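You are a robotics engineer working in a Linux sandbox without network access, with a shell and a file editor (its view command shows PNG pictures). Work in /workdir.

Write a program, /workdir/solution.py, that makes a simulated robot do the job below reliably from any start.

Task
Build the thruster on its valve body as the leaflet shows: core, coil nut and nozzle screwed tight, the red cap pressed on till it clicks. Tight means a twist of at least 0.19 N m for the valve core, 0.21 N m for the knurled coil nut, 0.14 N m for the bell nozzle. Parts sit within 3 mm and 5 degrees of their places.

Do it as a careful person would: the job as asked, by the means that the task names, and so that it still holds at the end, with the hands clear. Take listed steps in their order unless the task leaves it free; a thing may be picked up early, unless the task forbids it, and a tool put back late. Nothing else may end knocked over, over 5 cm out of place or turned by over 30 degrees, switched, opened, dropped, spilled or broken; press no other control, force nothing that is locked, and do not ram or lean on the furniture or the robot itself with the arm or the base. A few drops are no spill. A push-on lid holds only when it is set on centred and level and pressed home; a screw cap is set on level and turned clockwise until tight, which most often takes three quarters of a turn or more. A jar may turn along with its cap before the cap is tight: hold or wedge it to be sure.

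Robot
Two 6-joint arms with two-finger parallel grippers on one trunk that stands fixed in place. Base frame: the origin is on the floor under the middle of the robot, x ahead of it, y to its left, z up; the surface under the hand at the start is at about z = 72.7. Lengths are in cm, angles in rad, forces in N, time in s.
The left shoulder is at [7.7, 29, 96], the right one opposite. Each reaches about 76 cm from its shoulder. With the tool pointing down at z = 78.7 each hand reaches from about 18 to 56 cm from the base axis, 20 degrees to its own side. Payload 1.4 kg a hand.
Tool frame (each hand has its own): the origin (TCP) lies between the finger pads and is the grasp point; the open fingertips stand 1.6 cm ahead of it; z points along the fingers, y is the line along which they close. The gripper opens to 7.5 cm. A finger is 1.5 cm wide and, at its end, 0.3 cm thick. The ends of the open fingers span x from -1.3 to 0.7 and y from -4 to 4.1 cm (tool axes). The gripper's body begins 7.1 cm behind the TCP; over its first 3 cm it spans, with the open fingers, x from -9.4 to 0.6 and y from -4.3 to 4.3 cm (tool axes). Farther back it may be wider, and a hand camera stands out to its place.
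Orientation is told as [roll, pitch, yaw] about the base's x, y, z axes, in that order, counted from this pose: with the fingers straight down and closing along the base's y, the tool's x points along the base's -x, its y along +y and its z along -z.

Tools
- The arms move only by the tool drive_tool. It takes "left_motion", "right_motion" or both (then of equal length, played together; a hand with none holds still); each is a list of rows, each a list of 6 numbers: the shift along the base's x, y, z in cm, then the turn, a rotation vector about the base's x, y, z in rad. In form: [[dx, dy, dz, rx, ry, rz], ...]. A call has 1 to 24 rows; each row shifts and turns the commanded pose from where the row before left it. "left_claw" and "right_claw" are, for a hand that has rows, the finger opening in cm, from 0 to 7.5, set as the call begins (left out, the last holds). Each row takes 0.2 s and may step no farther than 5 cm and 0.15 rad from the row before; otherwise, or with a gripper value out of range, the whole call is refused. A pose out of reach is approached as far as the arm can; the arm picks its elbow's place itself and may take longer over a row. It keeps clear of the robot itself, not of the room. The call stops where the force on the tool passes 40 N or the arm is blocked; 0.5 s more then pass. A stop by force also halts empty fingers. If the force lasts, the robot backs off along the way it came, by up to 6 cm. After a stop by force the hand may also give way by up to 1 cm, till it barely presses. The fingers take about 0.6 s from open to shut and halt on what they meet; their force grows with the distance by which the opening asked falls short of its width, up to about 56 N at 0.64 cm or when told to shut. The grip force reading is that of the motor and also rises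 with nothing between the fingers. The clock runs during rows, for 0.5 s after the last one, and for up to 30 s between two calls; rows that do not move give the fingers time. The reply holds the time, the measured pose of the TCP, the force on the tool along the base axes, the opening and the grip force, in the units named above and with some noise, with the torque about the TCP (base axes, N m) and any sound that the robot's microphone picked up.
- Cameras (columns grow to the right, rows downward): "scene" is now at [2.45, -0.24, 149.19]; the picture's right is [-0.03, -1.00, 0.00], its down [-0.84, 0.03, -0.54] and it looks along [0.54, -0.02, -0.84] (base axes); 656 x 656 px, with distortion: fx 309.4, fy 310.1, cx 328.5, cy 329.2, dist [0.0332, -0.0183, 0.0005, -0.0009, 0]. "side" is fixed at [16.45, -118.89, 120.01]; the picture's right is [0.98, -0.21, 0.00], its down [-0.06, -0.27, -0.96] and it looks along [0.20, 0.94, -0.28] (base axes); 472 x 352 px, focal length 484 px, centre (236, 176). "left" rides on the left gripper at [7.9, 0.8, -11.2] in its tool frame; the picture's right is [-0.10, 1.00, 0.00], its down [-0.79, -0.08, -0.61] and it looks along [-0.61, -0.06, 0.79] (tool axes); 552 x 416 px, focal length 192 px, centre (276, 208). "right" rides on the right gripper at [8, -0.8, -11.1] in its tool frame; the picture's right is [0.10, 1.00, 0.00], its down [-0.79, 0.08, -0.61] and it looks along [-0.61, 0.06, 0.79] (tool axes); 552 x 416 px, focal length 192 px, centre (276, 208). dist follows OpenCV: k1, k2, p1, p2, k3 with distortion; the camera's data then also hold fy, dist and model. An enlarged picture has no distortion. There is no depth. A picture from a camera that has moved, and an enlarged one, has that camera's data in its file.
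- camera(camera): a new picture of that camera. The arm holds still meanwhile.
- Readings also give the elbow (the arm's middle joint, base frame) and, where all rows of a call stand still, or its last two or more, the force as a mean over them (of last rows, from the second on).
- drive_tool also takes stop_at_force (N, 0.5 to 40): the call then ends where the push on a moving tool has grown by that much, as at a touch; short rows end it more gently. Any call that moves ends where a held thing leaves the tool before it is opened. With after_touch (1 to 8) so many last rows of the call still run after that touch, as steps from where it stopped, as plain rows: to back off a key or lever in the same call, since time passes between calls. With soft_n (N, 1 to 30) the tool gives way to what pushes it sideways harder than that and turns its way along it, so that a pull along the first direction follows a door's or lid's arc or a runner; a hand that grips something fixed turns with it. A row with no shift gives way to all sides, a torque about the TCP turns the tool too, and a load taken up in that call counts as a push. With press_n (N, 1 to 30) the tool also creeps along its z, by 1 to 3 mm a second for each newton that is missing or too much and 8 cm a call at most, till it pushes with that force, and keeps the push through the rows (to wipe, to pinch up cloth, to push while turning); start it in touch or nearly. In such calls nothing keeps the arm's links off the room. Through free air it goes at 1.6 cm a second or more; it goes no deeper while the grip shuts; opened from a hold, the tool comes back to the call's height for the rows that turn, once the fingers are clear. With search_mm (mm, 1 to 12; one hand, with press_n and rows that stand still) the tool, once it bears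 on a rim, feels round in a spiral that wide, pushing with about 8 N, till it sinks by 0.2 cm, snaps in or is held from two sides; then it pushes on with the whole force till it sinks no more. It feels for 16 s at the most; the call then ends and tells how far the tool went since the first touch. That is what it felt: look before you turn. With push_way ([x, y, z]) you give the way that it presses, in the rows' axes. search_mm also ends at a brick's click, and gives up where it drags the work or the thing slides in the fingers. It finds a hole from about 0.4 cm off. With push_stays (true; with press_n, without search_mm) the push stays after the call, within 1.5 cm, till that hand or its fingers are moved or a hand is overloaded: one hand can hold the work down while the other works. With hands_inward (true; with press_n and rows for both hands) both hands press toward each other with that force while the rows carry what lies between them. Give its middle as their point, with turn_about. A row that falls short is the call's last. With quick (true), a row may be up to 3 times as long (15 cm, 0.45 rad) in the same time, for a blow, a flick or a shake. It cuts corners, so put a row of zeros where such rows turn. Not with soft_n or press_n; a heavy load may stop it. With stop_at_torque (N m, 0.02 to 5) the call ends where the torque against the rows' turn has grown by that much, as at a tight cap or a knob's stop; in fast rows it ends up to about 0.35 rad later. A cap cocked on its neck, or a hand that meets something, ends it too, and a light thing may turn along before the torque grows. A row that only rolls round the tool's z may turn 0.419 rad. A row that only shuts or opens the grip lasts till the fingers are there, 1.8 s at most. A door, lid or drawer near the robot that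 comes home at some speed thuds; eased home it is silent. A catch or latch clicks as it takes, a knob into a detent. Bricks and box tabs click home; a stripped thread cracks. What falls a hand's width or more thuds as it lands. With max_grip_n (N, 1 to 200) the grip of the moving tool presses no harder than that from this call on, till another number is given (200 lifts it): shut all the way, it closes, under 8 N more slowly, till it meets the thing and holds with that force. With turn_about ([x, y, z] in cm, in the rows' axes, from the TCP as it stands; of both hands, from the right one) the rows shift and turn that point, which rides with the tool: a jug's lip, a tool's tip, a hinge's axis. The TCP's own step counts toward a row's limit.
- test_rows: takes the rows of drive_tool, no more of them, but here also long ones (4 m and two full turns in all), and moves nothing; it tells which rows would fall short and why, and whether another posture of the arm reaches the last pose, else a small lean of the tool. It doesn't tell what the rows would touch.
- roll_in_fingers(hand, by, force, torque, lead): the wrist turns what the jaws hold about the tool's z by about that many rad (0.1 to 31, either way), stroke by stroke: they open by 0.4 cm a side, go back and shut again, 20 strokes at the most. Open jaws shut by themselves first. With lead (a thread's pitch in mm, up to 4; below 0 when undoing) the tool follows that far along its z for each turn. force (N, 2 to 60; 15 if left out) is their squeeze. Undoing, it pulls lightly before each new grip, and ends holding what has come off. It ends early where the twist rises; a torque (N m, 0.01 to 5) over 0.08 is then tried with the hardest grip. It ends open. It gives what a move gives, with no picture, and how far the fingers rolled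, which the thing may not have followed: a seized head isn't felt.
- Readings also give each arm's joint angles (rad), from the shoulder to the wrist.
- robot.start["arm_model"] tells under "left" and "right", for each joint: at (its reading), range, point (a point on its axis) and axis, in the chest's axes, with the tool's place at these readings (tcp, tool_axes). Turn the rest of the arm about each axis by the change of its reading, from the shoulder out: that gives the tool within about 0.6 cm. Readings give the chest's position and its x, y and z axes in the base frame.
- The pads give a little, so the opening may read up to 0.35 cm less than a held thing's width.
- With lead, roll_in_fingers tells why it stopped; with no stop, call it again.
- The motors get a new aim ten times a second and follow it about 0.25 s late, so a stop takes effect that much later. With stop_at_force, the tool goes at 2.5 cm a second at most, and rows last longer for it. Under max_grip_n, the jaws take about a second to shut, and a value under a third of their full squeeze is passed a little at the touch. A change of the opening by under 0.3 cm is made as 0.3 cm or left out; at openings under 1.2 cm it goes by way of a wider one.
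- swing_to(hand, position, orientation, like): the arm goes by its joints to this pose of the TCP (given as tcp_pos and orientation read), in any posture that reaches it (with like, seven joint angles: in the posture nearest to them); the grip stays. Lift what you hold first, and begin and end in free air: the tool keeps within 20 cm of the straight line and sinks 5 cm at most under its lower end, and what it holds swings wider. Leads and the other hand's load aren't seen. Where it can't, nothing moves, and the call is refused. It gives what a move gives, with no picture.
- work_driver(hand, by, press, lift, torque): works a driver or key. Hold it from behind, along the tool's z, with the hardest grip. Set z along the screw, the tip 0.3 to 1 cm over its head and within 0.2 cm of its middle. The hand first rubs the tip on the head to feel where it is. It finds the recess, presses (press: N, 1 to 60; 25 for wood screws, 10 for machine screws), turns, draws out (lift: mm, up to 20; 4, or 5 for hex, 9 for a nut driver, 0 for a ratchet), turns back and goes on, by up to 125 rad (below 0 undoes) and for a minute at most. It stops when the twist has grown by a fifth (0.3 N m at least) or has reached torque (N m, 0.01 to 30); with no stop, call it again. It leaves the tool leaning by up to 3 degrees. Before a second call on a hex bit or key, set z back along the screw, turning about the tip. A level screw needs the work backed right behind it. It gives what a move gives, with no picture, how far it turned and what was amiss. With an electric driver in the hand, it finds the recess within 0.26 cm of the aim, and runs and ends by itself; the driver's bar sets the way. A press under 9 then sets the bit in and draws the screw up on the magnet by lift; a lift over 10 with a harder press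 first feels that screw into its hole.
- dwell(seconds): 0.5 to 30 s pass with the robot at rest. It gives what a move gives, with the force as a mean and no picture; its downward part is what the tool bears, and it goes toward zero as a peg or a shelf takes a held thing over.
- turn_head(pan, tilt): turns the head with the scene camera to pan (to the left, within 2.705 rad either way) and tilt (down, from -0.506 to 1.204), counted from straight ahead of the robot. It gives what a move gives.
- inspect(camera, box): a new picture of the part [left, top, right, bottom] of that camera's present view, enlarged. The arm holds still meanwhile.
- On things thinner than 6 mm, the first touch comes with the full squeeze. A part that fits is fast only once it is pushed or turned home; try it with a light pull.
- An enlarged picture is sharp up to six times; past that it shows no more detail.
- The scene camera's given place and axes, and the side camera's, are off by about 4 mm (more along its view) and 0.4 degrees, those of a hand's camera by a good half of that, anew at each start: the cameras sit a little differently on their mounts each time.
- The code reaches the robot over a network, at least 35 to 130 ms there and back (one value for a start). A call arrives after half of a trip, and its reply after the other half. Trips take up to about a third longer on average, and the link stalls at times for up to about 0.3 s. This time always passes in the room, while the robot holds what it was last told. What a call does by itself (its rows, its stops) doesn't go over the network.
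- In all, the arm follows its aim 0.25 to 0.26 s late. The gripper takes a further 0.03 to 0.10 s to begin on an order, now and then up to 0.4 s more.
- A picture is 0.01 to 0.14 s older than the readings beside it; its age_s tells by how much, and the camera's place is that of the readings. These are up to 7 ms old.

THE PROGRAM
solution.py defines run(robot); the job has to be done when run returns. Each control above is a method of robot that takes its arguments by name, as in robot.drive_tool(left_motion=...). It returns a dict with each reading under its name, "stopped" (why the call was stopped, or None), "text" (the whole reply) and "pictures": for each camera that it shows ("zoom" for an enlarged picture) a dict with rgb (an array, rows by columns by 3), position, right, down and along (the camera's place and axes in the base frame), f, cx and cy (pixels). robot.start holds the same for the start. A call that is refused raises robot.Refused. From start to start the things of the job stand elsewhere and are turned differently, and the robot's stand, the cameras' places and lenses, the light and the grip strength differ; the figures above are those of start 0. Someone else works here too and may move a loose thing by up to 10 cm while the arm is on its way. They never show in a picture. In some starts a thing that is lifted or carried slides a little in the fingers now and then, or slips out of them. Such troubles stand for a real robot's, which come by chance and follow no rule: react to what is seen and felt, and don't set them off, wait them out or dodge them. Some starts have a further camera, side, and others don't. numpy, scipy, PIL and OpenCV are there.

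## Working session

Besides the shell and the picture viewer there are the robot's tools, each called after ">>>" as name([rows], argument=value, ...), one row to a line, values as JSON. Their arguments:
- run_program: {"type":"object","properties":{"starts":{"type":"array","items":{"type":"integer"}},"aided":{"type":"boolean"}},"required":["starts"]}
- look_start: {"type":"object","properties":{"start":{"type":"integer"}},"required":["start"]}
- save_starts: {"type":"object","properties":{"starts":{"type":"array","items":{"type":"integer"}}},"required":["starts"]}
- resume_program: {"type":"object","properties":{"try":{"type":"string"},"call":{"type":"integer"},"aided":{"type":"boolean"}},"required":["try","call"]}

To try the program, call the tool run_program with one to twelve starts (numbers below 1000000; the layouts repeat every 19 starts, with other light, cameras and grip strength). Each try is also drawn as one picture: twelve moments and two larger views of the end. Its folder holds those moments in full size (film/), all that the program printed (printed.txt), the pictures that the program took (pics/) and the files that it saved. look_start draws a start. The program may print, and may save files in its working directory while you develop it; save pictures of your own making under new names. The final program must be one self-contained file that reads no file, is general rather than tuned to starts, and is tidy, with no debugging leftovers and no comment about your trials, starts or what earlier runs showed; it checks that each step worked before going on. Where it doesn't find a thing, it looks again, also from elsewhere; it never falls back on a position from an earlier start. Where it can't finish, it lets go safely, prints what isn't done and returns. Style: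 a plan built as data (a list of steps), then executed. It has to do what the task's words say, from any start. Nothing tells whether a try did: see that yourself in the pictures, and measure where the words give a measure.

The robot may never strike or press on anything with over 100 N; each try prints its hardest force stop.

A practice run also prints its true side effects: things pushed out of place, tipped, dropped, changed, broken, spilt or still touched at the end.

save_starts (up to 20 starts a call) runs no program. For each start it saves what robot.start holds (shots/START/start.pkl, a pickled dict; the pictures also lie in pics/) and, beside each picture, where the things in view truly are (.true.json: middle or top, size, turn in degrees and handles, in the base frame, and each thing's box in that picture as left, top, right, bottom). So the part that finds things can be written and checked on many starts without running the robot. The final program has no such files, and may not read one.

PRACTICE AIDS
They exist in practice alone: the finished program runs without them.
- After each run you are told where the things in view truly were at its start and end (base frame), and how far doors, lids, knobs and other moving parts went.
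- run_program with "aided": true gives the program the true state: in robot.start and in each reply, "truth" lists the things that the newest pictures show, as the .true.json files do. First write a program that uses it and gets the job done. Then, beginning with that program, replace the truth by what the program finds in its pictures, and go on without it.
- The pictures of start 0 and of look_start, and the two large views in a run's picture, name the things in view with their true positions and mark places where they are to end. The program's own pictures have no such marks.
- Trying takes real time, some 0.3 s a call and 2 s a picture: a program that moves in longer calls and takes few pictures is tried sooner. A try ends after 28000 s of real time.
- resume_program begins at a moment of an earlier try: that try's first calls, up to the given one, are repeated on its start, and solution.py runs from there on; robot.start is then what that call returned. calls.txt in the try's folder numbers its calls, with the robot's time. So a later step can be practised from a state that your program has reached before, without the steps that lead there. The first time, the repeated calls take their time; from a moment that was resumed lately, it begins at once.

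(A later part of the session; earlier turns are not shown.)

```bash
cd /workdir
for s in 29 42; do echo == $s; grep -v '^  [0-9]' runs/029_start$s/log.txt | grep -v 'STATE\|fingers left\|fingers right' | cut -c1-120; done
```

```text
== 29
6@7 fixtures 0.85 0.87 [51.78 9.67]
11@18 calib left 0.76 [0.06 -1.14 0.25 -3.47 0.86 -1.95] <04>
14@21 calib left 0.61 [-0.08 -0.23 -0.09 0.30 -0.03 -0.09] <06>
17@26 calib left 0.73 [-0.09 -0.23 -0.03 0.14 0.60 -0.37] <08>
21@36 calib right 0.53 [0.78 1.13 1.84 2.55 -6.34 2.09] <10>
22@40 off after travel [0.23 0.25 1.30 0.00 -0.02 -0.00]
25@41 calib right 0.67 [0.18 1.58 1.84 1.96 -3.64 2.42] <12>
28@44 calib right 0.57 [0.02 -0.15 0.18 -0.21 0.48 -0.37] <14>
31@48 calib right 0.62 [0.14 0.18 0.15 0.64 -1.15 0.11] <16>
34@53 survey [0.80 0.72 0.82 0.82 0.89 0.49 0.58]
34@53 grasp filter left 0.35 
36@61 hover 0.79 [-0.01 -0.25 0.14] <17>
43@69 hold 1.89 [0.76 0.76 0.77] [0.07 0.00 1.14] 0.54 <18>
43@69 offer 340.00 0.11
45@72 hold 1.89 [0.75 0.75 0.75] [0.07 0.01 1.15] 0.08 <19>
46@72 stack 0.76 [-0.02 -0.04 0.03 0.17 -0.06 0.14] <20>
50@77 settled [-0.00 -0.01 5.04]
54@80 hold 1.89 [0.51 0.46 0.51] [0.15 0.01 1.04] 0.47 <21>
55@80 stack 0.62 [0.05 -0.06 0.02 -0.09 -0.07 -0.04] <22>
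56@80 seated [-0.14 0.04 0.01] T [52.0, 9.0, 77.4] y122.0 t1
59@83 mounted 0.72 [-0.00 0.03 -0.03] <24>
60@83 DONE filter T [52.0, 9.0, 77.4] y122.0 t0
63@88 survey [0.81 0.72 0.81 0.89 0.49 0.58]
63@88 grasp valve core right 8.12 via
66@98 hover 0.54 [0.01 -0.04 0.09] <25>
72@105 hold 4.13 [0.56 0.57 0.57] [0.04 -0.01 1.21] 0.77 <26>
81@119 survey [0.80 0.73 0.81 0.89 0.56 0.58]
81@119 grasp valve core left 1.15 
84@126 hover 0.59 [-0.31 -0.29 0.07] <27>
90@132 hold 4.10 [0.61 0.62 0.62] [0.18 0.01 1.26] 0.28 <28>
90@132 offer 20.00 0.33
93@139 hold 4.10 [0.57 0.57 0.57] [0.20 -0.01 1.26] 0.21 <29>
94@139 stack 0.61 [-0.11 0.06 0.11 0.30 0.29 0.15] <30>
98@144 settled [0.03 -0.05 6.57]
105@153 wriggle 0.20 4.33 [-0.00 -0.02 3.93] T [52.0, 9.0, 81.1] y-169.0 t0
107@154 hold 4.08 [0.57 0.57 0.58] [0.22 0.00 1.25] 0.50 <31>
108@154 stack 0.64 [0.09 0.05 0.02 0.11 0.01 0.16] <32>
109@154 seated [-0.13 0.01 -0.11] T [52.0, 9.0, 81.1] y-169.0 t0
110@158 strokes left 5.99 40.00 50.00 140.00
161@281 proof 0.01 79.04 0.54 T [52.0, 9.0, 80.7] y-169.0 t0
170@296 proof -0.02 61.36 0.51 T [52.0, 9.0, 80.7] y-169.0 t0
173@299 mounted 0.57 [-0.03 0.01 0.02] <52>
174@299 DONE valve core T [52.0, 9.0, 80.7] y-169.0 t0
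177@304 survey [0.80 0.72 0.80 0.89 0.59]
177@304 grasp coil left 0.52 
179@307 hover 0.72 [-0.55 -0.06 -0.15] <53>
185@314 hold 3.86 [0.66 0.67 0.67] [0.06 0.01 1.26] 0.75 <54>
185@314 offer 340.00 0.08
187@319 hold 3.86 [0.80 0.80 0.80] [0.09 0.01 1.23] 0.04 <55>
188@319 stack 0.66 [0.30 0.26 0.05 -0.14 -0.33 0.35] <56>
192@324 settled [0.03 0.01 13.14]
201@335 wriggle 0.20 9.46 [-0.16 -0.04 8.65] T [52.0, 9.0, 82.6] y81.0 t2
206@340 hold 3.86 [0.64 0.65 0.65] [0.10 0.01 1.21] 0.02 <57>
207@340 stack 0.55 [-0.28 -0.47 -0.00 -0.00 0.03 -0.20] <58>
208@340 seated [-0.07 -0.04 0.04] T [52.0, 9.0, 80.9] y81.0 t2
211@343 mounted 0.80 [-0.07 0.01 0.03] <60>
212@343 DONE coil T [52.0, 9.0, 80.8] y81.0 t0
215@348 survey [0.81 0.82 0.89 0.59]
215@348 grasp shield left 1.12 
218@354 hover 0.74 [-0.11 -0.73 0.39] <61>
225@362 hold 4.64 [0.64 0.64 0.65] [0.20 0.01 1.21] 0.25 <62>
225@362 offer 340.00 0.07
227@367 hold 4.64 [0.72 0.72 0.74] [0.20 0.01 1.21] 0.26 <63>
228@367 stack 0.65 [0.12 0.06 -0.13 0.18 -0.34 -0.04] <64>
232@372 settled [0.01 0.01 13.24]
242@384 hold 4.64 [0.58 0.60 0.60] [0.20 -0.01 1.21] 0.57 <65>
243@384 stack 0.60 [-0.03 -0.08 0.16 -0.28 -0.20 0.01] <66>
244@384 seated [0.08 0.03 -0.07] T [52.0, 9.1, 81.6] y180.0 t2
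247@387 mounted 0.74 [0.02 0.03 -0.09] <68>
248@387 DONE shield T [52.0, 9.0, 81.6] y180.0 t0
251@392 survey [0.82 0.89 0.59]
251@392 grasp coil nut left 1.00 
254@399 hover 0.72 [0.20 -0.03 0.25] <69>
260@405 hold 2.81 [0.57 0.69 0.69] [0.02 -0.01 1.58] 1.01 <70>
260@405 offer 0.00 0.16
262@409 hold 2.81 [0.69 0.69 0.69] [0.03 -0.01 1.57] 0.10 <71>
263@409 stack 0.63 [0.14 0.07 -0.19 0.16 -0.30 -0.13] <72>
267@414 settled [0.07 -0.01 13.05]
272@418 hold 2.81 [0.55 0.57 0.57] [0.11 0.00 1.44] 0.88 <73>
273@418 stack 0.59 [0.00 -0.01 0.11 -0.14 -0.01 0.09] <74>
274@418 seated [-0.03 -0.05 0.07] T [52.0, 9.0, 84.3] y50.0 t0
275@423 strokes left 6.03 40.00 50.00 140.00
386@675 proof -0.00 77.45 0.49 T [52.0, 9.0, 83.2] y26.0 t0
396@688 proof -0.02 18.38 0.44 T [52.0, 9.0, 83.2] y24.0 t0
399@691 mounted 0.62 [0.04 0.01 -0.02] <110>
400@691 DONE coil nut T [52.0, 9.0, 83.2] y24.0 t0
401@695 off after travel [-0.55 -0.26 -1.18 -0.05 0.03 -0.05]
404@696 survey [0.81 0.59]
404@696 grasp nozzle left 7.28 via
406@702 hover 0.55 [-0.04 0.42 -0.20] <111>
412@709 hold 3.56 [0.61 0.63 0.62] [0.19 -0.04 1.10] 0.95 <112>
420@721 survey [0.82 0.69]
420@721 grasp nozzle left 0.67 
423@728 hover 0.64 [-0.35 -0.30 -0.29] <113>
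430@736 hold 3.67 [0.65 0.65 0.66] [0.27 0.05 1.25] 2.45 <114>
430@736 offer 10.00 0.12
433@743 hold 3.59 [0.36 0.31 0.56] [0.24 -0.00 1.43] 2.42 <115>
434@743 stack 0.60 [-0.06 0.23 0.04 0.39 -0.32 0.12] <116>
438@747 settled [-0.02 -0.02 12.72]
441@749 hold 3.62 [0.56 0.42 0.58] [0.25 0.03 1.41] 1.36 <117>
442@749 stack 0.59 [0.14 -0.11 -0.05 -0.28 -0.03 0.18] <118>
443@749 seated [0.14 -0.02 0.06] T [52.0, 9.0, 87.2] y-153.0 t0
444@754 strokes left 6.30 45.00 50.00 140.00
502@885 proof 0.04 50.79 0.32 T [52.0, 9.0, 86.9] y-152.0 t0
511@904 proof -0.00 142.64 0.29 T [52.0, 9.0, 86.9] y-152.0 t0
514@906 mounted 0.68 [0.02 0.04 0.02] <138>
515@906 DONE nozzle T [52.0, 9.0, 86.9] y-152.0 t0
519@915 survey [0.82]
519@915 grasp cap left 1.48 
521@919 hover 0.67 [-0.53 0.02 0.09] <139>
527@926 hold 4.46 [0.53 0.57 0.57] [0.23 -0.02 1.14] 0.77 <140>
527@926 offer 340.00 0.07
529@930 hold 4.46 [0.59 0.59 0.59] [0.24 -0.01 1.10] 0.33 <141>
530@930 stack 0.64 [0.09 0.03 -0.12 -0.09 -0.26 -0.04] <142>
536@936 settled [-0.00 -0.01 17.65]
540@943 wriggle 0.20 16.83 [0.15 -0.01 16.33] T [52.0, 9.0, 89.6] y11.0 t1
542@944 hold 4.46 [0.60 0.59 0.59] [0.24 -0.02 1.10] 0.12 <143>
543@944 stack 0.67 [0.11 0.07 0.11 0.12 -0.29 0.14] <144>
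544@944 seated [0.22 0.01 0.09] T [52.0, 9.0, 89.6] y11.0 t1
545@946 press 6 [-0.01 -0.03 -0.19] [-1.80 -0.90 11.30] None
   SOUND 546 snap
546@947 press 9 [-0.09 0.00 -0.37] [-2.00 -1.40 12.90] snap
550@950 mounted 0.67 [0.05 0.00 0.00] <146>
551@950 DONE cap T [52.0, 9.0, 89.4] y10.0 t0
== 42
6@7 fixtures 0.74 0.76 [56.26 9.12]
11@15 calib left 0.83 [0.24 1.23 -0.67 2.49 4.36 2.28] <04>
14@18 calib left 0.77 [-0.17 -0.07 -0.30 -0.06 0.46 0.33] <06>
17@22 calib left 0.77 [-0.01 0.14 -0.12 0.39 0.31 -0.38] <08>
21@32 calib right 0.51 [1.38 0.81 2.07 0.99 -4.59 -0.54] <10>
22@36 off after travel [0.14 0.45 1.31 0.00 -0.02 0.00]
25@37 calib right 0.63 [0.75 2.24 1.72 5.14 -1.43 0.23] <12>
28@40 calib right 0.60 [0.05 -0.48 0.12 -0.57 -1.73 -0.72] <14>
31@43 calib right 0.64 [0.07 -0.22 -0.04 -0.17 -0.38 -0.41] <16>
34@49 survey [0.80 0.77 0.81 0.83 0.77 0.55 0.54]
34@49 grasp filter left 0.40 
36@55 hover 0.89 [-0.05 0.07 -0.16] <17>
42@61 hold 1.88 [0.82 0.85 0.85] [0.14 -0.00 1.44] 0.53 <18>
42@61 offer 340.00 0.15
44@64 hold 1.88 [0.81 0.81 0.81] [0.14 -0.00 1.45] 0.14 <19>
45@64 stack 0.67 [0.02 -0.07 0.15 -0.01 -0.06 -0.10] <20>
49@69 settled [0.01 0.01 4.99]
53@72 hold 1.88 [0.59 0.59 0.61] [0.09 -0.01 1.53] 0.11 <21>
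54@72 stack 0.61 [-0.03 0.03 -0.01 -0.08 0.00 -0.20] <22>
55@72 seated [0.20 -0.01 -0.12] T [57.0, 9.0, 77.4] y-98.0 t1
58@74 mounted 0.79 [-0.04 -0.00 -0.05] <24>
59@74 DONE filter T [57.0, 9.0, 77.4] y-98.0 t0
60@79 off after travel [-0.41 -0.05 -0.92 -0.01 0.01 -0.03]
63@80 survey [0.80 0.78 0.80 0.77 0.55 0.53]
63@80 grasp valve core left 1.49 
65@88 hover 0.65 [-0.29 0.06 0.08] <25>
70@94 hold 4.15 [0.69 0.70 0.70] [0.25 0.01 1.14] 1.37 <26>
70@94 offer 30.00 0.38
72@99 hold 4.15 [0.68 0.69 0.68] [0.26 0.01 1.13] 0.02 <27>
73@99 stack 0.63 [0.06 0.00 0.20 -0.30 -0.26 -0.06] <28>
78@105 settled [0.03 -0.03 6.37]
84@109 hold 4.15 [0.66 0.66 0.66] [0.20 0.01 1.20] 0.62 <29>
85@109 stack 0.48 [-0.08 0.02 0.04 -0.11 -0.36 0.14] <30>
86@109 seated [0.19 -0.10 -0.07] T [57.0, 9.0, 81.1] y-150.0 t0
87@114 strokes left 7.97 45.00 40.00 120.00
163@267 proof 0.01 106.46 0.29 T [57.0, 9.0, 80.7] y-151.0 t0
172@280 proof -0.03 7.30 0.62 T [57.0, 9.0, 80.7] y-151.0 t0
180@291 proof -0.03 37.58 0.31 T [57.0, 9.0, 80.7] y-150.0 t0
183@294 proof -0.03 64.85 0.46 T [57.0, 9.0, 80.7] y-151.0 t0
186@297 mounted 0.67 [-0.03 0.02 -0.01] <54>
187@297 DONE valve core T [57.0, 9.0, 80.7] y-151.0 t0
190@302 survey [0.80 0.78 0.81 0.77 0.53]
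190@302 grasp coil left 0.60 
191@307 off after travel [0.59 -0.04 1.07 -0.01 -0.04 0.00]
193@308 hover 0.87 [0.33 0.13 -0.27] <55>
Trouble: the fingers do not get round the coil
200@317 survey [0.80 0.78 0.81 0.77 0.54]
200@317 grasp coil left 0.59 
202@322 hover 0.87 [0.35 0.16 -0.16] <56>
208@329 hold 3.88 [0.77 0.80 0.80] [0.15 -0.01 1.22] 0.13 <57>
208@329 offer 340.00 0.17
210@332 hold 3.88 [0.83 0.83 0.83] [0.15 -0.01 1.22] 0.04 <58>
211@332 stack 0.74 [0.34 0.18 0.16 -0.30 -0.35 0.39] <59>
217@339 settled [0.00 0.03 12.75]
225@349 wriggle 0.20 9.45 [-0.15 0.03 8.56] T [57.0, 9.0, 82.7] y180.0 t2
230@353 hold 3.88 [0.67 0.68 0.67] [0.19 0.00 1.17] 0.10 <60>
231@353 stack 0.65 [-0.08 -0.01 -0.03 0.06 0.09 -0.07] <61>
232@353 seated [-0.14 0.03 0.16] T [57.0, 9.0, 81.0] y180.0 t2
235@357 mounted 0.83 [-0.02 0.03 -0.03] <63>
236@357 DONE coil T [57.0, 9.0, 80.8] y180.0 t0
239@361 survey [0.81 0.80 0.77 0.54]
239@361 grasp shield right 2.19 
241@366 hover 0.79 [-0.27 -0.56 0.19] <64>
248@374 hold 4.70 [0.78 0.78 0.78] [0.17 0.00 1.15] 0.35 <65>
248@374 offer 40.00 0.79
250@379 hold 4.70 [0.75 0.75 0.75] [0.17 0.00 1.15] 0.05 <66>
251@379 stack 0.59 [0.69 0.09 0.08 0.52 -0.85 0.01] <67>
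257@385 settled [-0.06 0.04 13.31]
267@397 wriggle 0.20 8.90 [-0.59 0.13 7.65] T [57.0, 8.9, 81.7] y-143.0 t5
269@399 hold 4.70 [0.39 0.71 0.70] [0.20 0.01 1.11] 2.21 <68>
270@399 stack 0.59 [-0.64 0.11 -0.31 0.02 -0.03 0.37] <69>
271@399 seated [0.18 0.03 0.03] T [57.1, 9.1, 81.7] y-144.0 t4
274@402 mounted 0.69 [-0.02 -0.05 -0.11] <71>
275@402 DONE shield T [57.0, 8.9, 81.6] y-144.0 t0
276@407 off after travel [-0.01 -0.38 -1.50 0.03 0.02 -0.00]
279@408 survey [0.81 0.78 0.54]
279@408 grasp coil nut right 2.84 
281@414 hover 0.79 [-0.01 -0.66 -0.04] <72>
288@422 hold 2.83 [0.59 0.63 0.63] [0.19 -0.00 1.19] 0.38 <73>
288@422 offer 70.00 5.60
290@426 hold 2.83 [0.66 0.66 0.66] [0.19 -0.00 1.19] 0.02 <74>
291@426 stack 0.56 [0.34 0.08 -0.33 0.16 -0.26 -0.04] <75>
297@432 settled [-0.08 0.10 12.66]
301@435 hold 2.83 [0.40 0.65 0.66] [0.18 0.01 1.21] 2.24 <76>
302@435 stack 0.60 [-0.14 0.01 -0.11 0.14 0.12 0.05] <77>
303@435 seated [0.02 -0.01 0.07] T [57.0, 9.0, 84.3] y-129.0 t0
304@439 strokes right 10.16 60.00 90.00 100.00
Trouble: the fingers do not get round the coil nut
320@466 mounted 0.66 [-0.01 -0.02 1.02] <83>
323@470 strokes right 10.05 60.00 90.00 100.00
   STOP 442 stopped in row 8 (right hand): the arm was blocked; the commanded pose is now the measured one
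Trouble: the fingers do not get round the coil nut
451@752 mounted 0.62 [0.01 0.08 -0.01] <131>
454@756 strokes right 10.01 60.00 90.00 100.00
464@768 proof -0.02 22.17 0.77 T [57.0, 9.0, 83.2] y-156.0 t0
474@780 proof -0.01 8.97 0.33 T [57.0, 9.0, 83.2] y-156.0 t0
477@783 proof -0.01 32.98 0.54 T [57.0, 9.0, 83.2] y-159.0 t0
480@786 mounted 0.64 [-0.02 0.08 0.02] <137>
481@786 DONE coil nut T [57.0, 9.0, 83.2] y-159.0 t0
484@791 survey [0.81 0.54]
484@791 grasp nozzle left 0.90 
486@796 hover 0.68 [0.46 0.64 -0.65] <138>
493@804 hold 3.70 [0.69 0.57 0.70] [0.36 -0.04 1.29] 1.44 <139>
493@804 offer 10.00 0.27
495@810 hold 3.70 [0.63 0.54 0.63] [0.37 -0.04 1.28] 0.14 <140>
496@810 stack 0.67 [-0.12 0.16 -0.12 0.01 -0.03 0.17] <141>
501@815 settled [-0.04 0.05 12.97]
505@821 wriggle 0.20 12.07 [0.16 -0.03 11.95] T [57.0, 9.0, 87.2] y130.0 t0
507@822 hold 3.70 [0.64 0.64 0.64] [0.37 -0.04 1.29] 0.60 <142>
508@822 stack 0.62 [0.27 -0.05 0.12 -0.03 -0.25 0.10] <143>
509@822 seated [-0.01 0.02 0.09] T [57.0, 9.0, 87.2] y130.0 t0
510@827 strokes left 8.37 55.00 30.00 110.00
569@971 proof 0.02 72.39 0.54 T [57.0, 9.0, 86.9] y130.0 t0
578@983 proof 0.02 14.52 0.45 T [57.0, 9.0, 86.9] y130.0 t0
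581@985 mounted 0.72 [-0.10 0.05 0.07] <169>
582@985 DONE nozzle T [57.0, 9.0, 86.9] y130.0 t0
585@990 survey [0.81]
585@990 grasp cap left 2.27 
586@994 off after travel [0.80 -0.49 1.02 -0.00 -0.04 -0.01]
588@995 hover 0.74 [0.33 0.20 -0.04] <170>
594@1002 hold 4.45 [0.63 0.64 0.64] [0.18 -0.02 1.20] 0.23 <171>
594@1002 offer 340.00 0.24
596@1006 hold 4.45 [0.61 0.62 0.63] [0.17 -0.03 1.22] 0.10 <172>
597@1006 stack 0.74 [-0.09 -0.05 -0.01 -0.35 -0.10 -0.00] <173>
603@1012 settled [0.03 -0.01 16.99]
606@1014 hold 4.45 [0.58 0.59 0.59] [0.19 -0.02 1.16] 0.73 <174>
607@1014 stack 0.74 [0.01 0.01 0.06 0.05 -0.09 -0.03] <175>
608@1014 seated [0.23 -0.00 0.08] T [57.0, 9.0, 89.6] y4.0 t1
609@1016 press 6 [-0.06 0.03 -0.12] [0.50 0.20 8.30] None
   SOUND 610 snap
610@1017 press 9 [-0.11 0.05 -0.20] [-1.80 2.30 12.10] snap
614@1021 mounted 0.79 [0.12 -0.04 -0.05] <177>
615@1021 DONE cap T [57.0, 9.0, 89.4] y4.0 t0
```

View /workdir/runs/029_start42/film.png

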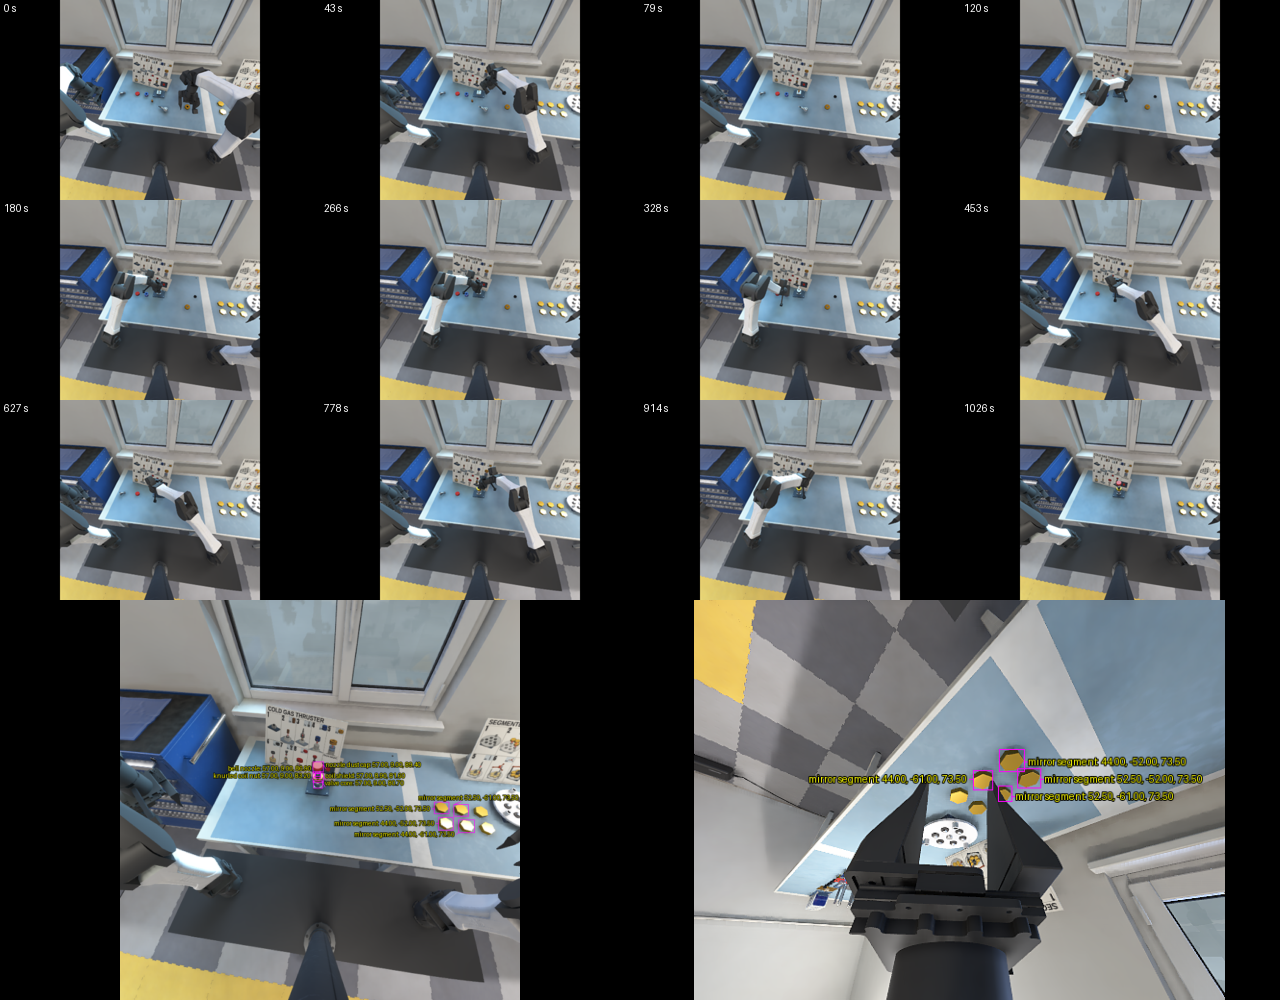

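```bash
cd /workdir; for s in 30 41 42; do echo == $s; grep -B9 -A3 'Trouble' runs/029_start$s/log.txt | grep -v 'stack 0\|STATE' | cut -c1-130; done
```

```text
== 30
288@451 wriggle 0.20 11.32 [0.00 0.16 10.96] T [52.0, 4.0, 84.3] y-32.0 t0
  289@452 lower 10.63 [0.01 0.08 10.95] [-1.90 0.10 3.10]
290@452 hold 2.88 [0.64 0.65 0.65] [0.41 0.01 1.13] 1.06 <75>
292@452 seated [-0.13 0.04 0.09] T [52.0, 4.0, 84.3] y-33.0 t0
293@457 strokes left 6.26 45.00 40.00 140.00
  297@465 mounted 0.72 [0.09 0.03 0.95] <78>
  300@468 back [-0.38 0.27 -0.60] 3
Trouble: the fingers do not get round the coil nut
304@474 mounted 0.79 [0.02 0.00 0.99] <80>
  307@478 at part [0.03 0.05 -0.00]
== 41
438@757 seated [0.17 0.01 0.04] T [57.0, 9.0, 87.2] y-95.0 t0
439@762 strokes left 7.65 55.00 40.00 120.00
  443@770 mounted 0.59 [-0.01 -0.01 0.38] <128>
  445@772 back [-0.08 -0.01 0.13] 2
  447@780 stroke 0.38 3.60 114.17 0.06 
  451@787 mounted 0.62 [-0.01 0.01 0.33] <130>
  453@789 back [0.16 0.22 0.72] 2
Trouble: the fingers do not get round the nozzle
457@795 mounted 0.70 [0.11 -0.00 0.19] <132>
  459@798 at part [0.03 -0.09 0.01]
== 42
183@294 proof -0.03 64.85 0.46 T [57.0, 9.0, 80.7] y-151.0 t0
186@297 mounted 0.67 [-0.03 0.02 -0.01] <54>
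187@297 DONE valve core T [57.0, 9.0, 80.7] y-151.0 t0
190@302 survey [0.80 0.78 0.81 0.77 0.53]
190@302 grasp coil left 0.60 
191@307 off after travel [0.59 -0.04 1.07 -0.01 -0.04 0.00]
193@308 hover 0.87 [0.33 0.13 -0.27] <55>
Trouble: the fingers do not get round the coil
200@317 survey [0.80 0.78 0.81 0.77 0.54]
200@317 grasp coil left 0.59 
202@322 hover 0.87 [0.35 0.16 -0.16] <56>
--
303@435 seated [0.02 -0.01 0.07] T [57.0, 9.0, 84.3] y-129.0 t0
304@439 strokes right 10.16 60.00 90.00 100.00
  307@445 mounted 0.61 [0.00 -0.08 1.01] <79>
  310@448 back [0.05 0.15 0.07] 3
  312@453 stroke 1.01 2.80 94.23 0.06 
  315@459 mounted 0.57 [0.01 -0.08 0.99] <81>
  316@460 back [-0.46 -0.27 -0.56] 1
Trouble: the fingers do not get round the coil nut
320@466 mounted 0.66 [-0.01 -0.02 1.02] <83>
  323@470 at part [0.04 -0.01 -0.05]
--
  439@730 mounted 0.55 [-0.03 -0.07 0.04] <127>
  439@730 back [0.14 -0.10 0.02] 0
  441@736 stroke 0.04 2.80 93.00 0.31 
   STOP 442 stopped in row 8 (right hand): the arm was blocked; the commanded pose is now the measured one
  442@738 proof 0.04 105.41 0.08
  446@745 mounted 0.71 [-0.03 -0.08 0.00] <129>
  447@746 back [0.29 -0.24 -0.80] 1
Trouble: the fingers do not get round the coil nut
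451@752 mounted 0.62 [0.01 0.08 -0.01] <131>
  454@756 at part [-0.00 0.04 0.01]
```

```bash
cd /workdir; cat an5.py; for s in 30 41; do echo == $s; grep  'proof\|strokes\|press\|wriggle\|calib' runs/029_start$s/log.txt | cut -c1-110; done
```

```text
from an4 import *
runs=sys.argv[3:]
for d in trace(runs,startof(runs[0].split('start')[1])):
    if int(sys.argv[1])<=d['n']<=int(sys.argv[2]):
        f=lambda v:' '.join('%4.0f'%x for x in v*1e3)
        print(d['n'],d['s'][0],'%2d'%(len(d['aims'])-1),'daim',f(d['aims'][-1]-d['aims'][0]),'| dq',f(d['q']-d['q0']),'| lag',f(d['aims'][-1]-d['q']),'S' if d['r']['stopped'] else '')
== 30
12@19 calib left 0.83 [0.32 -0.05 0.18 -1.05 -0.48 0.79] <04>
15@23 calib left 0.76 [0.01 -0.15 0.13 0.35 -0.16 -0.11] <06>
18@27 calib left 0.76 [-0.05 -0.17 0.01 0.02 0.39 -0.26] <08>
23@39 calib right 0.69 [0.26 -1.61 -0.05 -2.77 1.23 -3.55] <10>
26@42 calib right 0.55 [-0.33 0.09 -0.32 0.28 1.15 0.34] <12>
30@47 calib right 0.70 [0.21 0.37 -0.08 0.99 0.10 0.14] <14>
33@50 calib right 0.57 [-0.31 -0.18 -0.24 -0.25 0.95 -0.75] <16>
108@161 wriggle 0.20 4.45 [0.20 -0.13 3.99] T [52.0, 4.0, 81.1] y-127.0 t0
113@167 strokes left 6.11 40.00 40.00 140.00
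167@293 proof 0.01 88.72 0.82 T [52.0, 4.0, 80.7] y-127.0 t0
177@309 proof 0.01 56.38 0.55 T [52.0, 4.0, 80.7] y-127.0 t0
204@348 wriggle 0.20 11.91 [-0.27 0.34 10.94] T [51.8, 4.1, 85.0] y15.0 t3
209@356 wriggle 0.20 9.52 [-0.24 0.13 9.25] T [52.0, 4.0, 83.3] y14.0 t2
213@362 wriggle 0.20 8.43 [-0.34 -0.03 7.99] T [52.0, 4.0, 82.1] y15.0 t2
217@369 wriggle 0.20 7.12 [-0.38 -0.06 6.81] T [52.0, 4.0, 80.9] y15.0 t2
288@451 wriggle 0.20 11.32 [0.00 0.16 10.96] T [52.0, 4.0, 84.3] y-32.0 t0
293@457 strokes left 6.26 45.00 40.00 140.00
307@478 strokes left 6.23 45.00 40.00 140.00
412@725 proof -0.02 83.20 0.76 T [52.0, 4.0, 83.2] y-57.0 t0
421@738 proof -0.02 32.41 0.60 T [52.0, 4.0, 83.2] y-61.0 t0
449@776 strokes left 6.74 50.00 40.00 140.00
  458@796 proof 0.33 125.30 0.08
  466@814 proof 0.27 125.73 0.08
  486@867 proof 0.15 124.59 0.06
508@916 proof 0.02 82.65 0.53 T [52.0, 4.0, 86.9] y159.0 t0
516@931 proof -0.03 88.26 0.34 T [52.0, 4.0, 86.9] y159.0 t0
547@969 press 6 [-0.02 0.00 -0.22] [-0.30 1.30 9.90] None
548@970 press 9 [-0.11 0.05 -0.41] [-0.80 1.20 11.50] snap
== 41
11@14 calib left 0.79 [0.09 -0.21 -0.01 -1.28 1.04 0.92] <04>
14@18 calib left 0.66 [0.08 -0.05 -0.06 -0.13 0.45 0.22] <06>
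17@22 calib left 0.72 [0.04 -0.02 0.01 0.03 0.20 -0.36] <08>
21@32 calib right 0.56 [0.13 -0.55 -0.19 -0.47 1.93 -1.47] <10>
24@36 calib right 0.67 [0.04 0.47 0.24 0.25 -0.40 0.04] <12>
27@40 calib right 0.56 [-0.06 -0.13 -0.03 -0.35 0.57 -0.83] <14>
82@111 wriggle 0.20 4.41 [-0.16 0.14 3.79] T [57.0, 9.0, 81.1] y-136.0 t0
87@116 strokes left 7.17 45.00 40.00 120.00
149@266 proof 0.01 48.01 0.53 T [57.0, 9.0, 80.7] y-137.0 t0
157@278 proof 0.01 18.54 0.54 T [57.0, 9.0, 80.7] y-137.0 t0
260@400 strokes left 7.28 50.00 40.00 120.00
380@677 proof 0.01 57.84 0.73 T [57.0, 9.0, 83.2] y121.0 t0
388@689 proof -0.00 34.46 0.55 T [57.0, 9.0, 83.2] y119.0 t0
439@762 strokes left 7.65 55.00 40.00 120.00
459@798 strokes left 7.66 55.00 40.00 120.00
  514@920 proof 0.04 81.84 0.07
517@923 proof 0.04 97.37 0.61 T [57.0, 9.0, 86.9] y-95.0 t0
527@937 proof 0.01 9.81 0.49 T [57.0, 9.0, 86.9] y-95.0 t0
552@971 wriggle 0.20 16.72 [0.11 -0.05 16.37] T [57.0, 9.0, 89.6] y73.0 t3
557@974 press 6 [-0.05 0.02 -0.24] [-0.80 0.10 7.70] None
558@975 press 9 [-0.10 0.05 -0.40] [-1.90 0.50 13.80] snap
```

```bash
cd /workdir; export OMP_NUM_THREADS=1; cat an4.py | head -50; echo; python an5.py 291 308 029_start30; echo; python an5.py 447 460 029_start41; echo; python an5.py 190 198 029_start42;echo; python an5.py 308 323 029_start42; echo; python an5.py 438 450 029_start42
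```

```text
from dv import *
np.set_printoptions(suppress=True,precision=0,linewidth=220,floatmode='fixed')
def recs(*runs):
    out={}
    for run in runs:
        f=open(f'runs/{run}/drives.pkl','rb');first=True
        while True:
            try:
                r=pickle.load(f)
                if first: out={k:v for k,v in out.items() if k<r[0]};first=False
                out[r[0]]=r
            except EOFError: break
    return [out[k] for k in sorted(out)]
def rp(r,s): return pose(Rotation.from_euler('xyz',r[s+'_orientation']).as_matrix()@FINGERS_DOWN,r[s+'_tcp_pos'])
def trace(runs,start):
    cmd={s:rp(start,s) for s in('left','right')};base={'left':np.array([6,30,96.]),'right':np.array([6,-30,96.])}
    q={s:backward(shifted(cmd[s],-base[s])) for s in cmd}
    for n,k,r,loads in recs(*runs):
        s='left' if 'left_motion' in k else 'right';aims=[backward(shifted(cmd[s],-base[s]))]
        for row in k[s+'_motion']:
            cmd[s]=pose(rot(row[3:])@cmd[s][:3,:3],cmd[s][:3,3]+row[:3]);aims.append(backward(shifted(cmd[s],-base[s])))
        q2=backward(shifted(rp(r,s),-base[s]))
        if r['stopped']: cmd[s]=rp(r,s)
        yield dict(n=n,s=s,aims=np.array(aims),q0=q[s],q=q2,k=k,r=r,load=dict(loads).get(s,0))
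        q[s]=q2
def startof(run):
    return pickle.load(open('shots/%s/start.pkl'%run,'rb'))
if __name__=='__main__':
    import os;print(os.listdir('shots'))
    for d in trace(['018_start5','019_start5'],startof('5')):
        if int(sys.argv[1])<=d['n']<=int(sys.argv[2]):
            f=lambda v:' '.join('%4.0f'%x for x in v*1e3)
            print(d['n'],d['s'][0],'%2d'%(len(d['aims'])-1),'daim',f(d['aims'][-1]-d['aims'][0]),'| dq',f(d['q']-d['q0']),'| lag',f(d['aims'][-1]-d['q']),'S' if d['r']['stopped'] else '')




Traceback (most recent call last):
  File "/workdir/an5.py", line 3, in <module>
    for d in trace(runs,startof(runs[0].split('start')[1])):
                        ~~~~~~~^^^^^^^^^^^^^^^^^^^^^^^^^^^
  File "/workdir/an4.py", line 27, in startof
    return pickle.load(open('shots/%s/start.pkl'%run,'rb'))
                       ~~~~^^^^^^^^^^^^^^^^^^^^^^^^^^^^^^^
FileNotFoundError: [Errno 2] No such file or directory: 'shots/30/start.pkl'
Traceback (most recent call last):
  File "/workdir/an5.py", line 3, in <module>
    for d in trace(runs,startof(runs[0].split('start')[1])):
                        ~~~~~~~^^^^^^^^^^^^^^^^^^^^^^^^^^^
  File "/workdir/an4.py", line 27, in startof
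    return pickle.load(open('shots/%s/start.pkl'%run,'rb'))
                       ~~~~^^^^^^^^^^^^^^^^^^^^^^^^^^^^^^^
FileNotFoundError: [Errno 2] No such file or directory: 'shots/41/start.pkl'
Traceback (most recent call last):
  File "/workdir/an5.py", line 3, in <module>
    for d in trace(runs,startof(runs[0].split('start')[1])):
                        ~~~~~~~^^^^^^^^^^^^^^^^^^^^^^^^^^^
  File "/workdir/an4.py", line 27, in startof
    return pickle.load(open('shots/%s/start.pkl'%run,'rb'))
                       ~~~~^^^^^^^^^^^^^^^^^^^^^^^^^^^^^^^
FileNotFoundError: [Errno 2] No such file or directory: 'shots/42/start.pkl'
Traceback (most recent call last):
  File "/workdir/an5.py", line 3, in <module>
    for d in trace(runs,startof(runs[0].split('start')[1])):
                        ~~~~~~~^^^^^^^^^^^^^^^^^^^^^^^^^^^
  File "/workdir/an4.py", line 27, in startof
    return pickle.load(open('shots/%s/start.pkl'%run,'rb'))
                       ~~~~^^^^^^^^^^^^^^^^^^^^^^^^^^^^^^^
FileNotFoundError: [Errno 2] No such file or directory: 'shots/42/start.pkl'
Traceback (most recent call last):
  File "/workdir/an5.py", line 3, in <module>
    for d in trace(runs,startof(runs[0].split('start')[1])):
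                        ~~~~~~~^^^^^^^^^^^^^^^^^^^^^^^^^^^
  File "/workdir/an4.py", line 27, in startof
    return pickle.load(open('shots/%s/start.pkl'%run,'rb'))
                       ~~~~^^^^^^^^^^^^^^^^^^^^^^^^^^^^^^^
FileNotFoundError: [Errno 2] No such file or directory: 'shots/42/start.pkl'
```

>>> save_starts(starts=[29,30,41,42])

```text
shots/29: start.pkl, pics/000_scene.true.json, pics/000_right.true.json, pics/000_left.true.json, pics/000_side.true.json
shots/30: start.pkl, pics/000_scene.true.json, pics/000_right.true.json, pics/000_left.true.json, pics/000_side.true.json
shots/41: start.pkl, pics/000_scene.true.json, pics/000_right.true.json, pics/000_left.true.json, pics/000_side.true.json
shots/42: start.pkl, pics/000_scene.true.json, pics/000_right.true.json, pics/000_left.true.json, pics/000_side.true.json
```

```bash
cd /workdir; export OMP_NUM_THREADS=1; sed -i "s/^        f=lambda v:/        f=lambda v:/; s/'S' if d\['r'\]\['stopped'\] else '')/'F',d['r'][d['s']+'_ft_force'],'S' if d['r']['stopped'] else '')/" an5.py; python an5.py 291 308 029_start30; echo; python an5.py 447 460 029_start41; echo; python an5.py 190 198 029_start42;echo; python an5.py 308 323 029_start42; echo; python an5.py 438 450 029_start42
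```

```text
293 l 19 daim  222  579 -1121 1158 -1006 -1933 | dq  231  374 -715  806 -1071 -1896 | lag   13  226 -355  273  -11 -120 F [-4.3, 0.4, 2.0] 
294 l  1 daim    0    0    1   -0    1    0 | dq    4   28  -11   23   -2  -14 | lag    9  198 -343  250   -8 -106 F [-5.0, -0.4, 0.6] 
295 l 24 daim -346 -334  630 -537 1487 2716 | dq -328 -122  220 -190 1465 2685 | lag  -10  -14   68  -98   14  -75 F [-2.2, 3.2, 0.6] 
296 l  3 daim   23  -99   99 -130  -71 -108 | dq    7  -26   46  -71  -22  -68 | lag    6  -88  121 -157  -35 -116 F [3.0, -3.2, 0.3] 
298 l  2 daim  -27   10   -1   49   77   51 | dq  -10   -6   25   -4   27   19 | lag  -11  -71   95 -104   15  -84 F [2.3, -1.6, -1.4] 
299 l  2 daim    5  -27    1  -65  -77  -48 | dq    1  -22    4  -25  -24  -18 | lag   -6  -76   93 -143  -39 -113 F [1.5, -1.2, 0.1] 
300 l  2 daim    0   14   40   -7   -6  -14 | dq   -1    1   39  -17   -9  -18 | lag   -5  -62   94 -134  -36 -109 F [2.8, -2.7, 0.6] 
301 l  1 daim    0    0    0   -0    0    0 | dq   -0    0   -1    0    0    0 | lag   -5  -63   95 -134  -36 -110 F [2.6, -2.5, 0.5] 
302 l  4 daim   -0  -47 -125  179   10    6 | dq    1  -27 -104  143   -0   -2 | lag   -6  -83   74  -98  -26 -102 F [-0.4, 1.1, -0.8] 
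303 l 15 daim  209 -267  623 -808 -828 -1203 | dq  184 -384  687 -873 -772 -1234 | lag   19   34   11  -33  -82  -70 F [0.5, -0.4, 0.5] 
305 l  4 daim  -23   44   79 -130   68   -4 | dq   -7   42   80 -128   32   -3 | lag    4   35   10  -35  -46  -71 F [-0.4, -0.2, 0.8] 
306 l  2 daim    4   25   13  -36  -58    9 | dq   -0   24   18  -38  -11    2 | lag    8   37    5  -33  -92  -63 F [1.1, -0.2, 1.1] 
307 l  2 daim    1  -13   -4   -5   -6    0 | dq    1   -1    1   -7  -11   -2 | lag    9   25   -1  -31  -87  -61 F [0.7, -0.9, 0.6] 
308 l  1 daim   -0   -0   -0    0    0    0 | dq    0   -0    1   -5   -3   -0 | lag    8   26   -2  -26  -84  -61 F [0.3, -0.8, 0.0] 

447 l 21 daim  420   96 -113  170 -1731 -1962 | dq  411  -31   75  -95 -1735 -1944 | lag   12   65  -94  151  -34 -120 F [-3.7, -2.4, 0.8] 
448 l  1 daim    0   -0    0   -0    0   -0 | dq   12   -0   -1    9    1   -1 | lag   -0   65  -94  143  -35 -118 F [-1.8, -0.9, 0.1] 
449 l 24 daim -416  -96   97 -159 1730 1977 | dq -423   50  -93  103 1750 1961 | lag    7  -81   97 -119  -55 -103 F [4.1, -3.9, 0.5] 
450 l  1 daim    0   -4    9  -10   -3   -8 | dq    0   -1   -1   -8   -1   -5 | lag    7  -84  106 -121  -56 -106 F [3.3, -3.3, -0.2] 
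452 l  2 daim  -25   10   -5    8   60   -9 | dq  -12   -3   19  -12   15  -14 | lag   -7  -71   83 -101  -11 -101 F [1.8, -2.3, -0.1] 
453 l  2 daim   31  -23   -3    5  -63   11 | dq   19  -27    1   -1  -18    1 | lag    5  -68   79  -95  -56  -91 F [2.9, -3.3, 0.2] 
454 l  1 daim    0    0    0    0    0    0 | dq    0   -1    1   -1   -4   -1 | lag    4  -67   77  -94  -52  -90 F [3.4, -3.5, 0.1] 
455 l  4 daim   -3  -22  -93  140    8   -0 | dq   -0   -5  -72  106    1   -0 | lag    2  -84   56  -60  -45  -91 F [-0.2, 0.6, -1.1] 
456 l 12 daim  210 -287  474 -574 -901 -952 | dq  199 -339  521 -621 -872 -970 | lag   13  -32    9  -14  -74  -73 F [2.1, -1.5, -0.3] 
458 l  4 daim  -27   95   99 -135   67  -16 | dq  -14   37   93 -130   24  -24 | lag    1   27   15  -19  -31  -65 F [1.3, 0.0, 1.4] 
459 l  3 daim   -2   22   23  -42    1   48 | dq   -0   21   25  -43    2   20 | lag   -1   28   13  -18  -32  -38 F [1.2, 0.1, 1.6] 
460 l  1 daim    0    0   -0    0   -0   -0 | dq   -0   -0    3   -4    3    1 | lag   -1   28   10  -13  -35  -39 F [1.2, 0.3, 1.4] 

191 l 17 daim -1033  748   67 -1265   89   25 | dq -1023  689   73 -1215   91   28 | lag   -1   23   22  -35  -14  -33 F [0.6, 0.2, 2.3] 
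192 l  2 daim   21  -83    3  -23   -8   -6 | dq    6  -24    7  -27    1    1 | lag   14  -36   18  -31  -22  -41 F [2.5, -0.8, -1.3] 
194 l  5 daim    4  174   14 -120  -34  -27 | dq    9  112   18 -123   -8  -15 | lag    9   26   15  -28  -48  -53 F [0.0, -0.8, 1.1] 
195 l  2 daim  -20   30  -59  -28    8   31 | dq   -6   36  -32  -25    1    6 | lag   -5   20  -12  -31  -42  -27 F [-2.1, 0.6, 1.3] 
196 l  1 daim    0    0    0    0    0    0 | dq   -0   -1    3  -12   -1    0 | lag   -5   21  -16  -19  -41  -28 F [-2.3, 0.1, 0.3] 
197 l  5 daim    6 -172  -19  159    1   -9 | dq    2 -115   -9  122   -1   -0 | lag   -1  -36  -26   18  -39  -37 F [-0.1, -1.0, -1.4] 
198 l 16 daim 1023 -700  -65 1286 -124  -83 | dq 1006 -696  -89 1296 -112  -62 | lag   16  -39   -2    8  -51  -58 F [0.1, -0.9, -1.3] 

308 r  2 daim   11  -31  -11   -6    7  -11 | dq   11  -36    8   -7   -2   -6 | lag   13  -78   67  -68  -29  -48 F [1.7, 0.7, -0.5] 
309 r  2 daim    1   11    2  -19   43  -13 | dq    1    4   -8  -12   12  -15 | lag   14  -71   77  -75    1  -46 F [3.6, 1.8, -0.8] 
310 r  2 daim    5    1   -1   17  -56  -11 | dq    5   -0    5  -11  -13  -18 | lag   14  -70   71  -47  -42  -40 F [4.6, 2.1, -0.4] 
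311 r  1 daim   -0    0   -0    0    0    0 | dq   -1   -0   -1    1   -6    2 | lag   14  -70   72  -49  -36  -42 F [1.5, 0.2, -0.1] 
312 r 17 daim  359   78  -78  125 -1627 -1302 | dq  346  -13   27   -8 -1622 -1294 | lag   28   21  -33   84  -41  -50 F [-0.4, -4.3, -0.5] 
313 r  1 daim    0    0    0   -0    0    0 | dq   15    1   -7   27   -6   -2 | lag   13   20  -26   57  -36  -48 F [-2.1, -4.1, -0.4] 
314 r 22 daim -361  -87   81 -126 1629 1320 | dq -363   14  -36   10 1639 1321 | lag   15  -81   91  -79  -45  -49 F [5.2, 3.0, 0.0] 
316 r  2 daim   -3   10   -6   65  -17   -2 | dq    1   -7   23    6  -23  -12 | lag   11  -64   62  -19  -39  -40 F [2.3, 1.0, -0.9] 
317 r  1 daim    0    0    0    0    0    0 | dq    0   -0   -0    2   -2   -0 | lag   11  -64   63  -21  -37  -40 F [3.3, 1.1, -0.3] 
318 r  4 daim   -0  -55  -88  122    6    4 | dq   -0  -41  -69  122    1    0 | lag   11  -78   43  -21  -31  -37 F [-0.7, -1.2, -1.5] 
319 r 12 daim  180 -200  555 -625 -813 -648 | dq  173 -286  560 -623 -797 -652 | lag   17    9   38  -23  -48  -33 F [0.2, 0.2, 0.8] 
321 r  5 daim  -21   59   69 -125   54   -7 | dq  -12   54   66 -122   21   -9 | lag    8   14   41  -26  -15  -31 F [-1.0, -0.1, 0.8] 
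322 r  3 daim    3   31    8  -30   -9   35 | dq    3   28   17  -37   -5    8 | lag    8   17   31  -19  -19   -3 F [-0.2, -0.6, 0.6] 
323 r  2 daim    0  -14   -6  -10   -0    4 | dq   -1   -2   -1   -7    3    3 | lag    9    5   27  -22  -22   -2 F [0.5, 0.5, 0.4] 

438 r 22 daim -361  -80   60  -87 1628 1322 | dq -361   21  -32    6 1636 1327 | lag   16  -86   83  -58  -41  -50 F [5.3, 3.0, -0.2] 
440 r  1 daim    0    0    0    0    0    0 | dq    1   -2    2    5    2   -5 | lag   15  -84   80  -63  -43  -45 F [3.1, 1.2, 0.4] 
441 r 18 daim  363   78  -52   84 -1629 -1325 | dq  355  -31   62  -43 -1625 -1295 | lag   23   25  -33   65  -46  -75 F [-2.7, -5.9, 0.7] 
442 r  8 daim   21  316 -395  554 -123 -273 | dq   31  219 -427  357 -185 -264 | lag   12  122   -1  262   16  -83 F [-0.8, -3.4, -0.2] S
443 r  1 daim    0   -0   45   -0    0   -0 | dq    0   13   -0   -4   -0   -1 | lag   -0  -13   45    4    0    1 F [2.5, 2.9, 0.3] 
444 r 24 daim -375 -220  341 -342 1789 1549 | dq -377 -189  373 -330 1798 1596 | lag    1  -44   12   -7   -9  -46 F [4.4, 2.0, -0.2] 
445 r  1 daim    1   -5   11  -11   -4   -7 | dq    1   -5   15  -15   -9  -11 | lag    1  -43    8   -3   -3  -42 F [5.7, 1.9, -0.8] 
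447 r  2 daim  -23   -9  -11   10   60  -29 | dq  -11   -4    7   -7    8  -26 | lag  -11  -49  -11   13   49  -46 F [5.7, 2.1, -1.9] 
448 r  1 daim    0    0    0    0    0    0 | dq   -1   -4    2   -0    2   -5 | lag  -10  -45  -12   13   47  -41 F [5.1, 2.4, -1.5] 
449 r  5 daim    1  -49 -147  199   -8    3 | dq    0  -64 -103  181    5   -3 | lag   -9  -29  -56   31   33  -35 F [-2.1, -0.5, -1.8] 
450 r 13 daim  190 -250  696 -700 -856 -662 | dq  182 -296  619 -634 -812 -675 | lag   -1   17   21  -35  -10  -22 F [0.4, -0.1, 1.5] 
```

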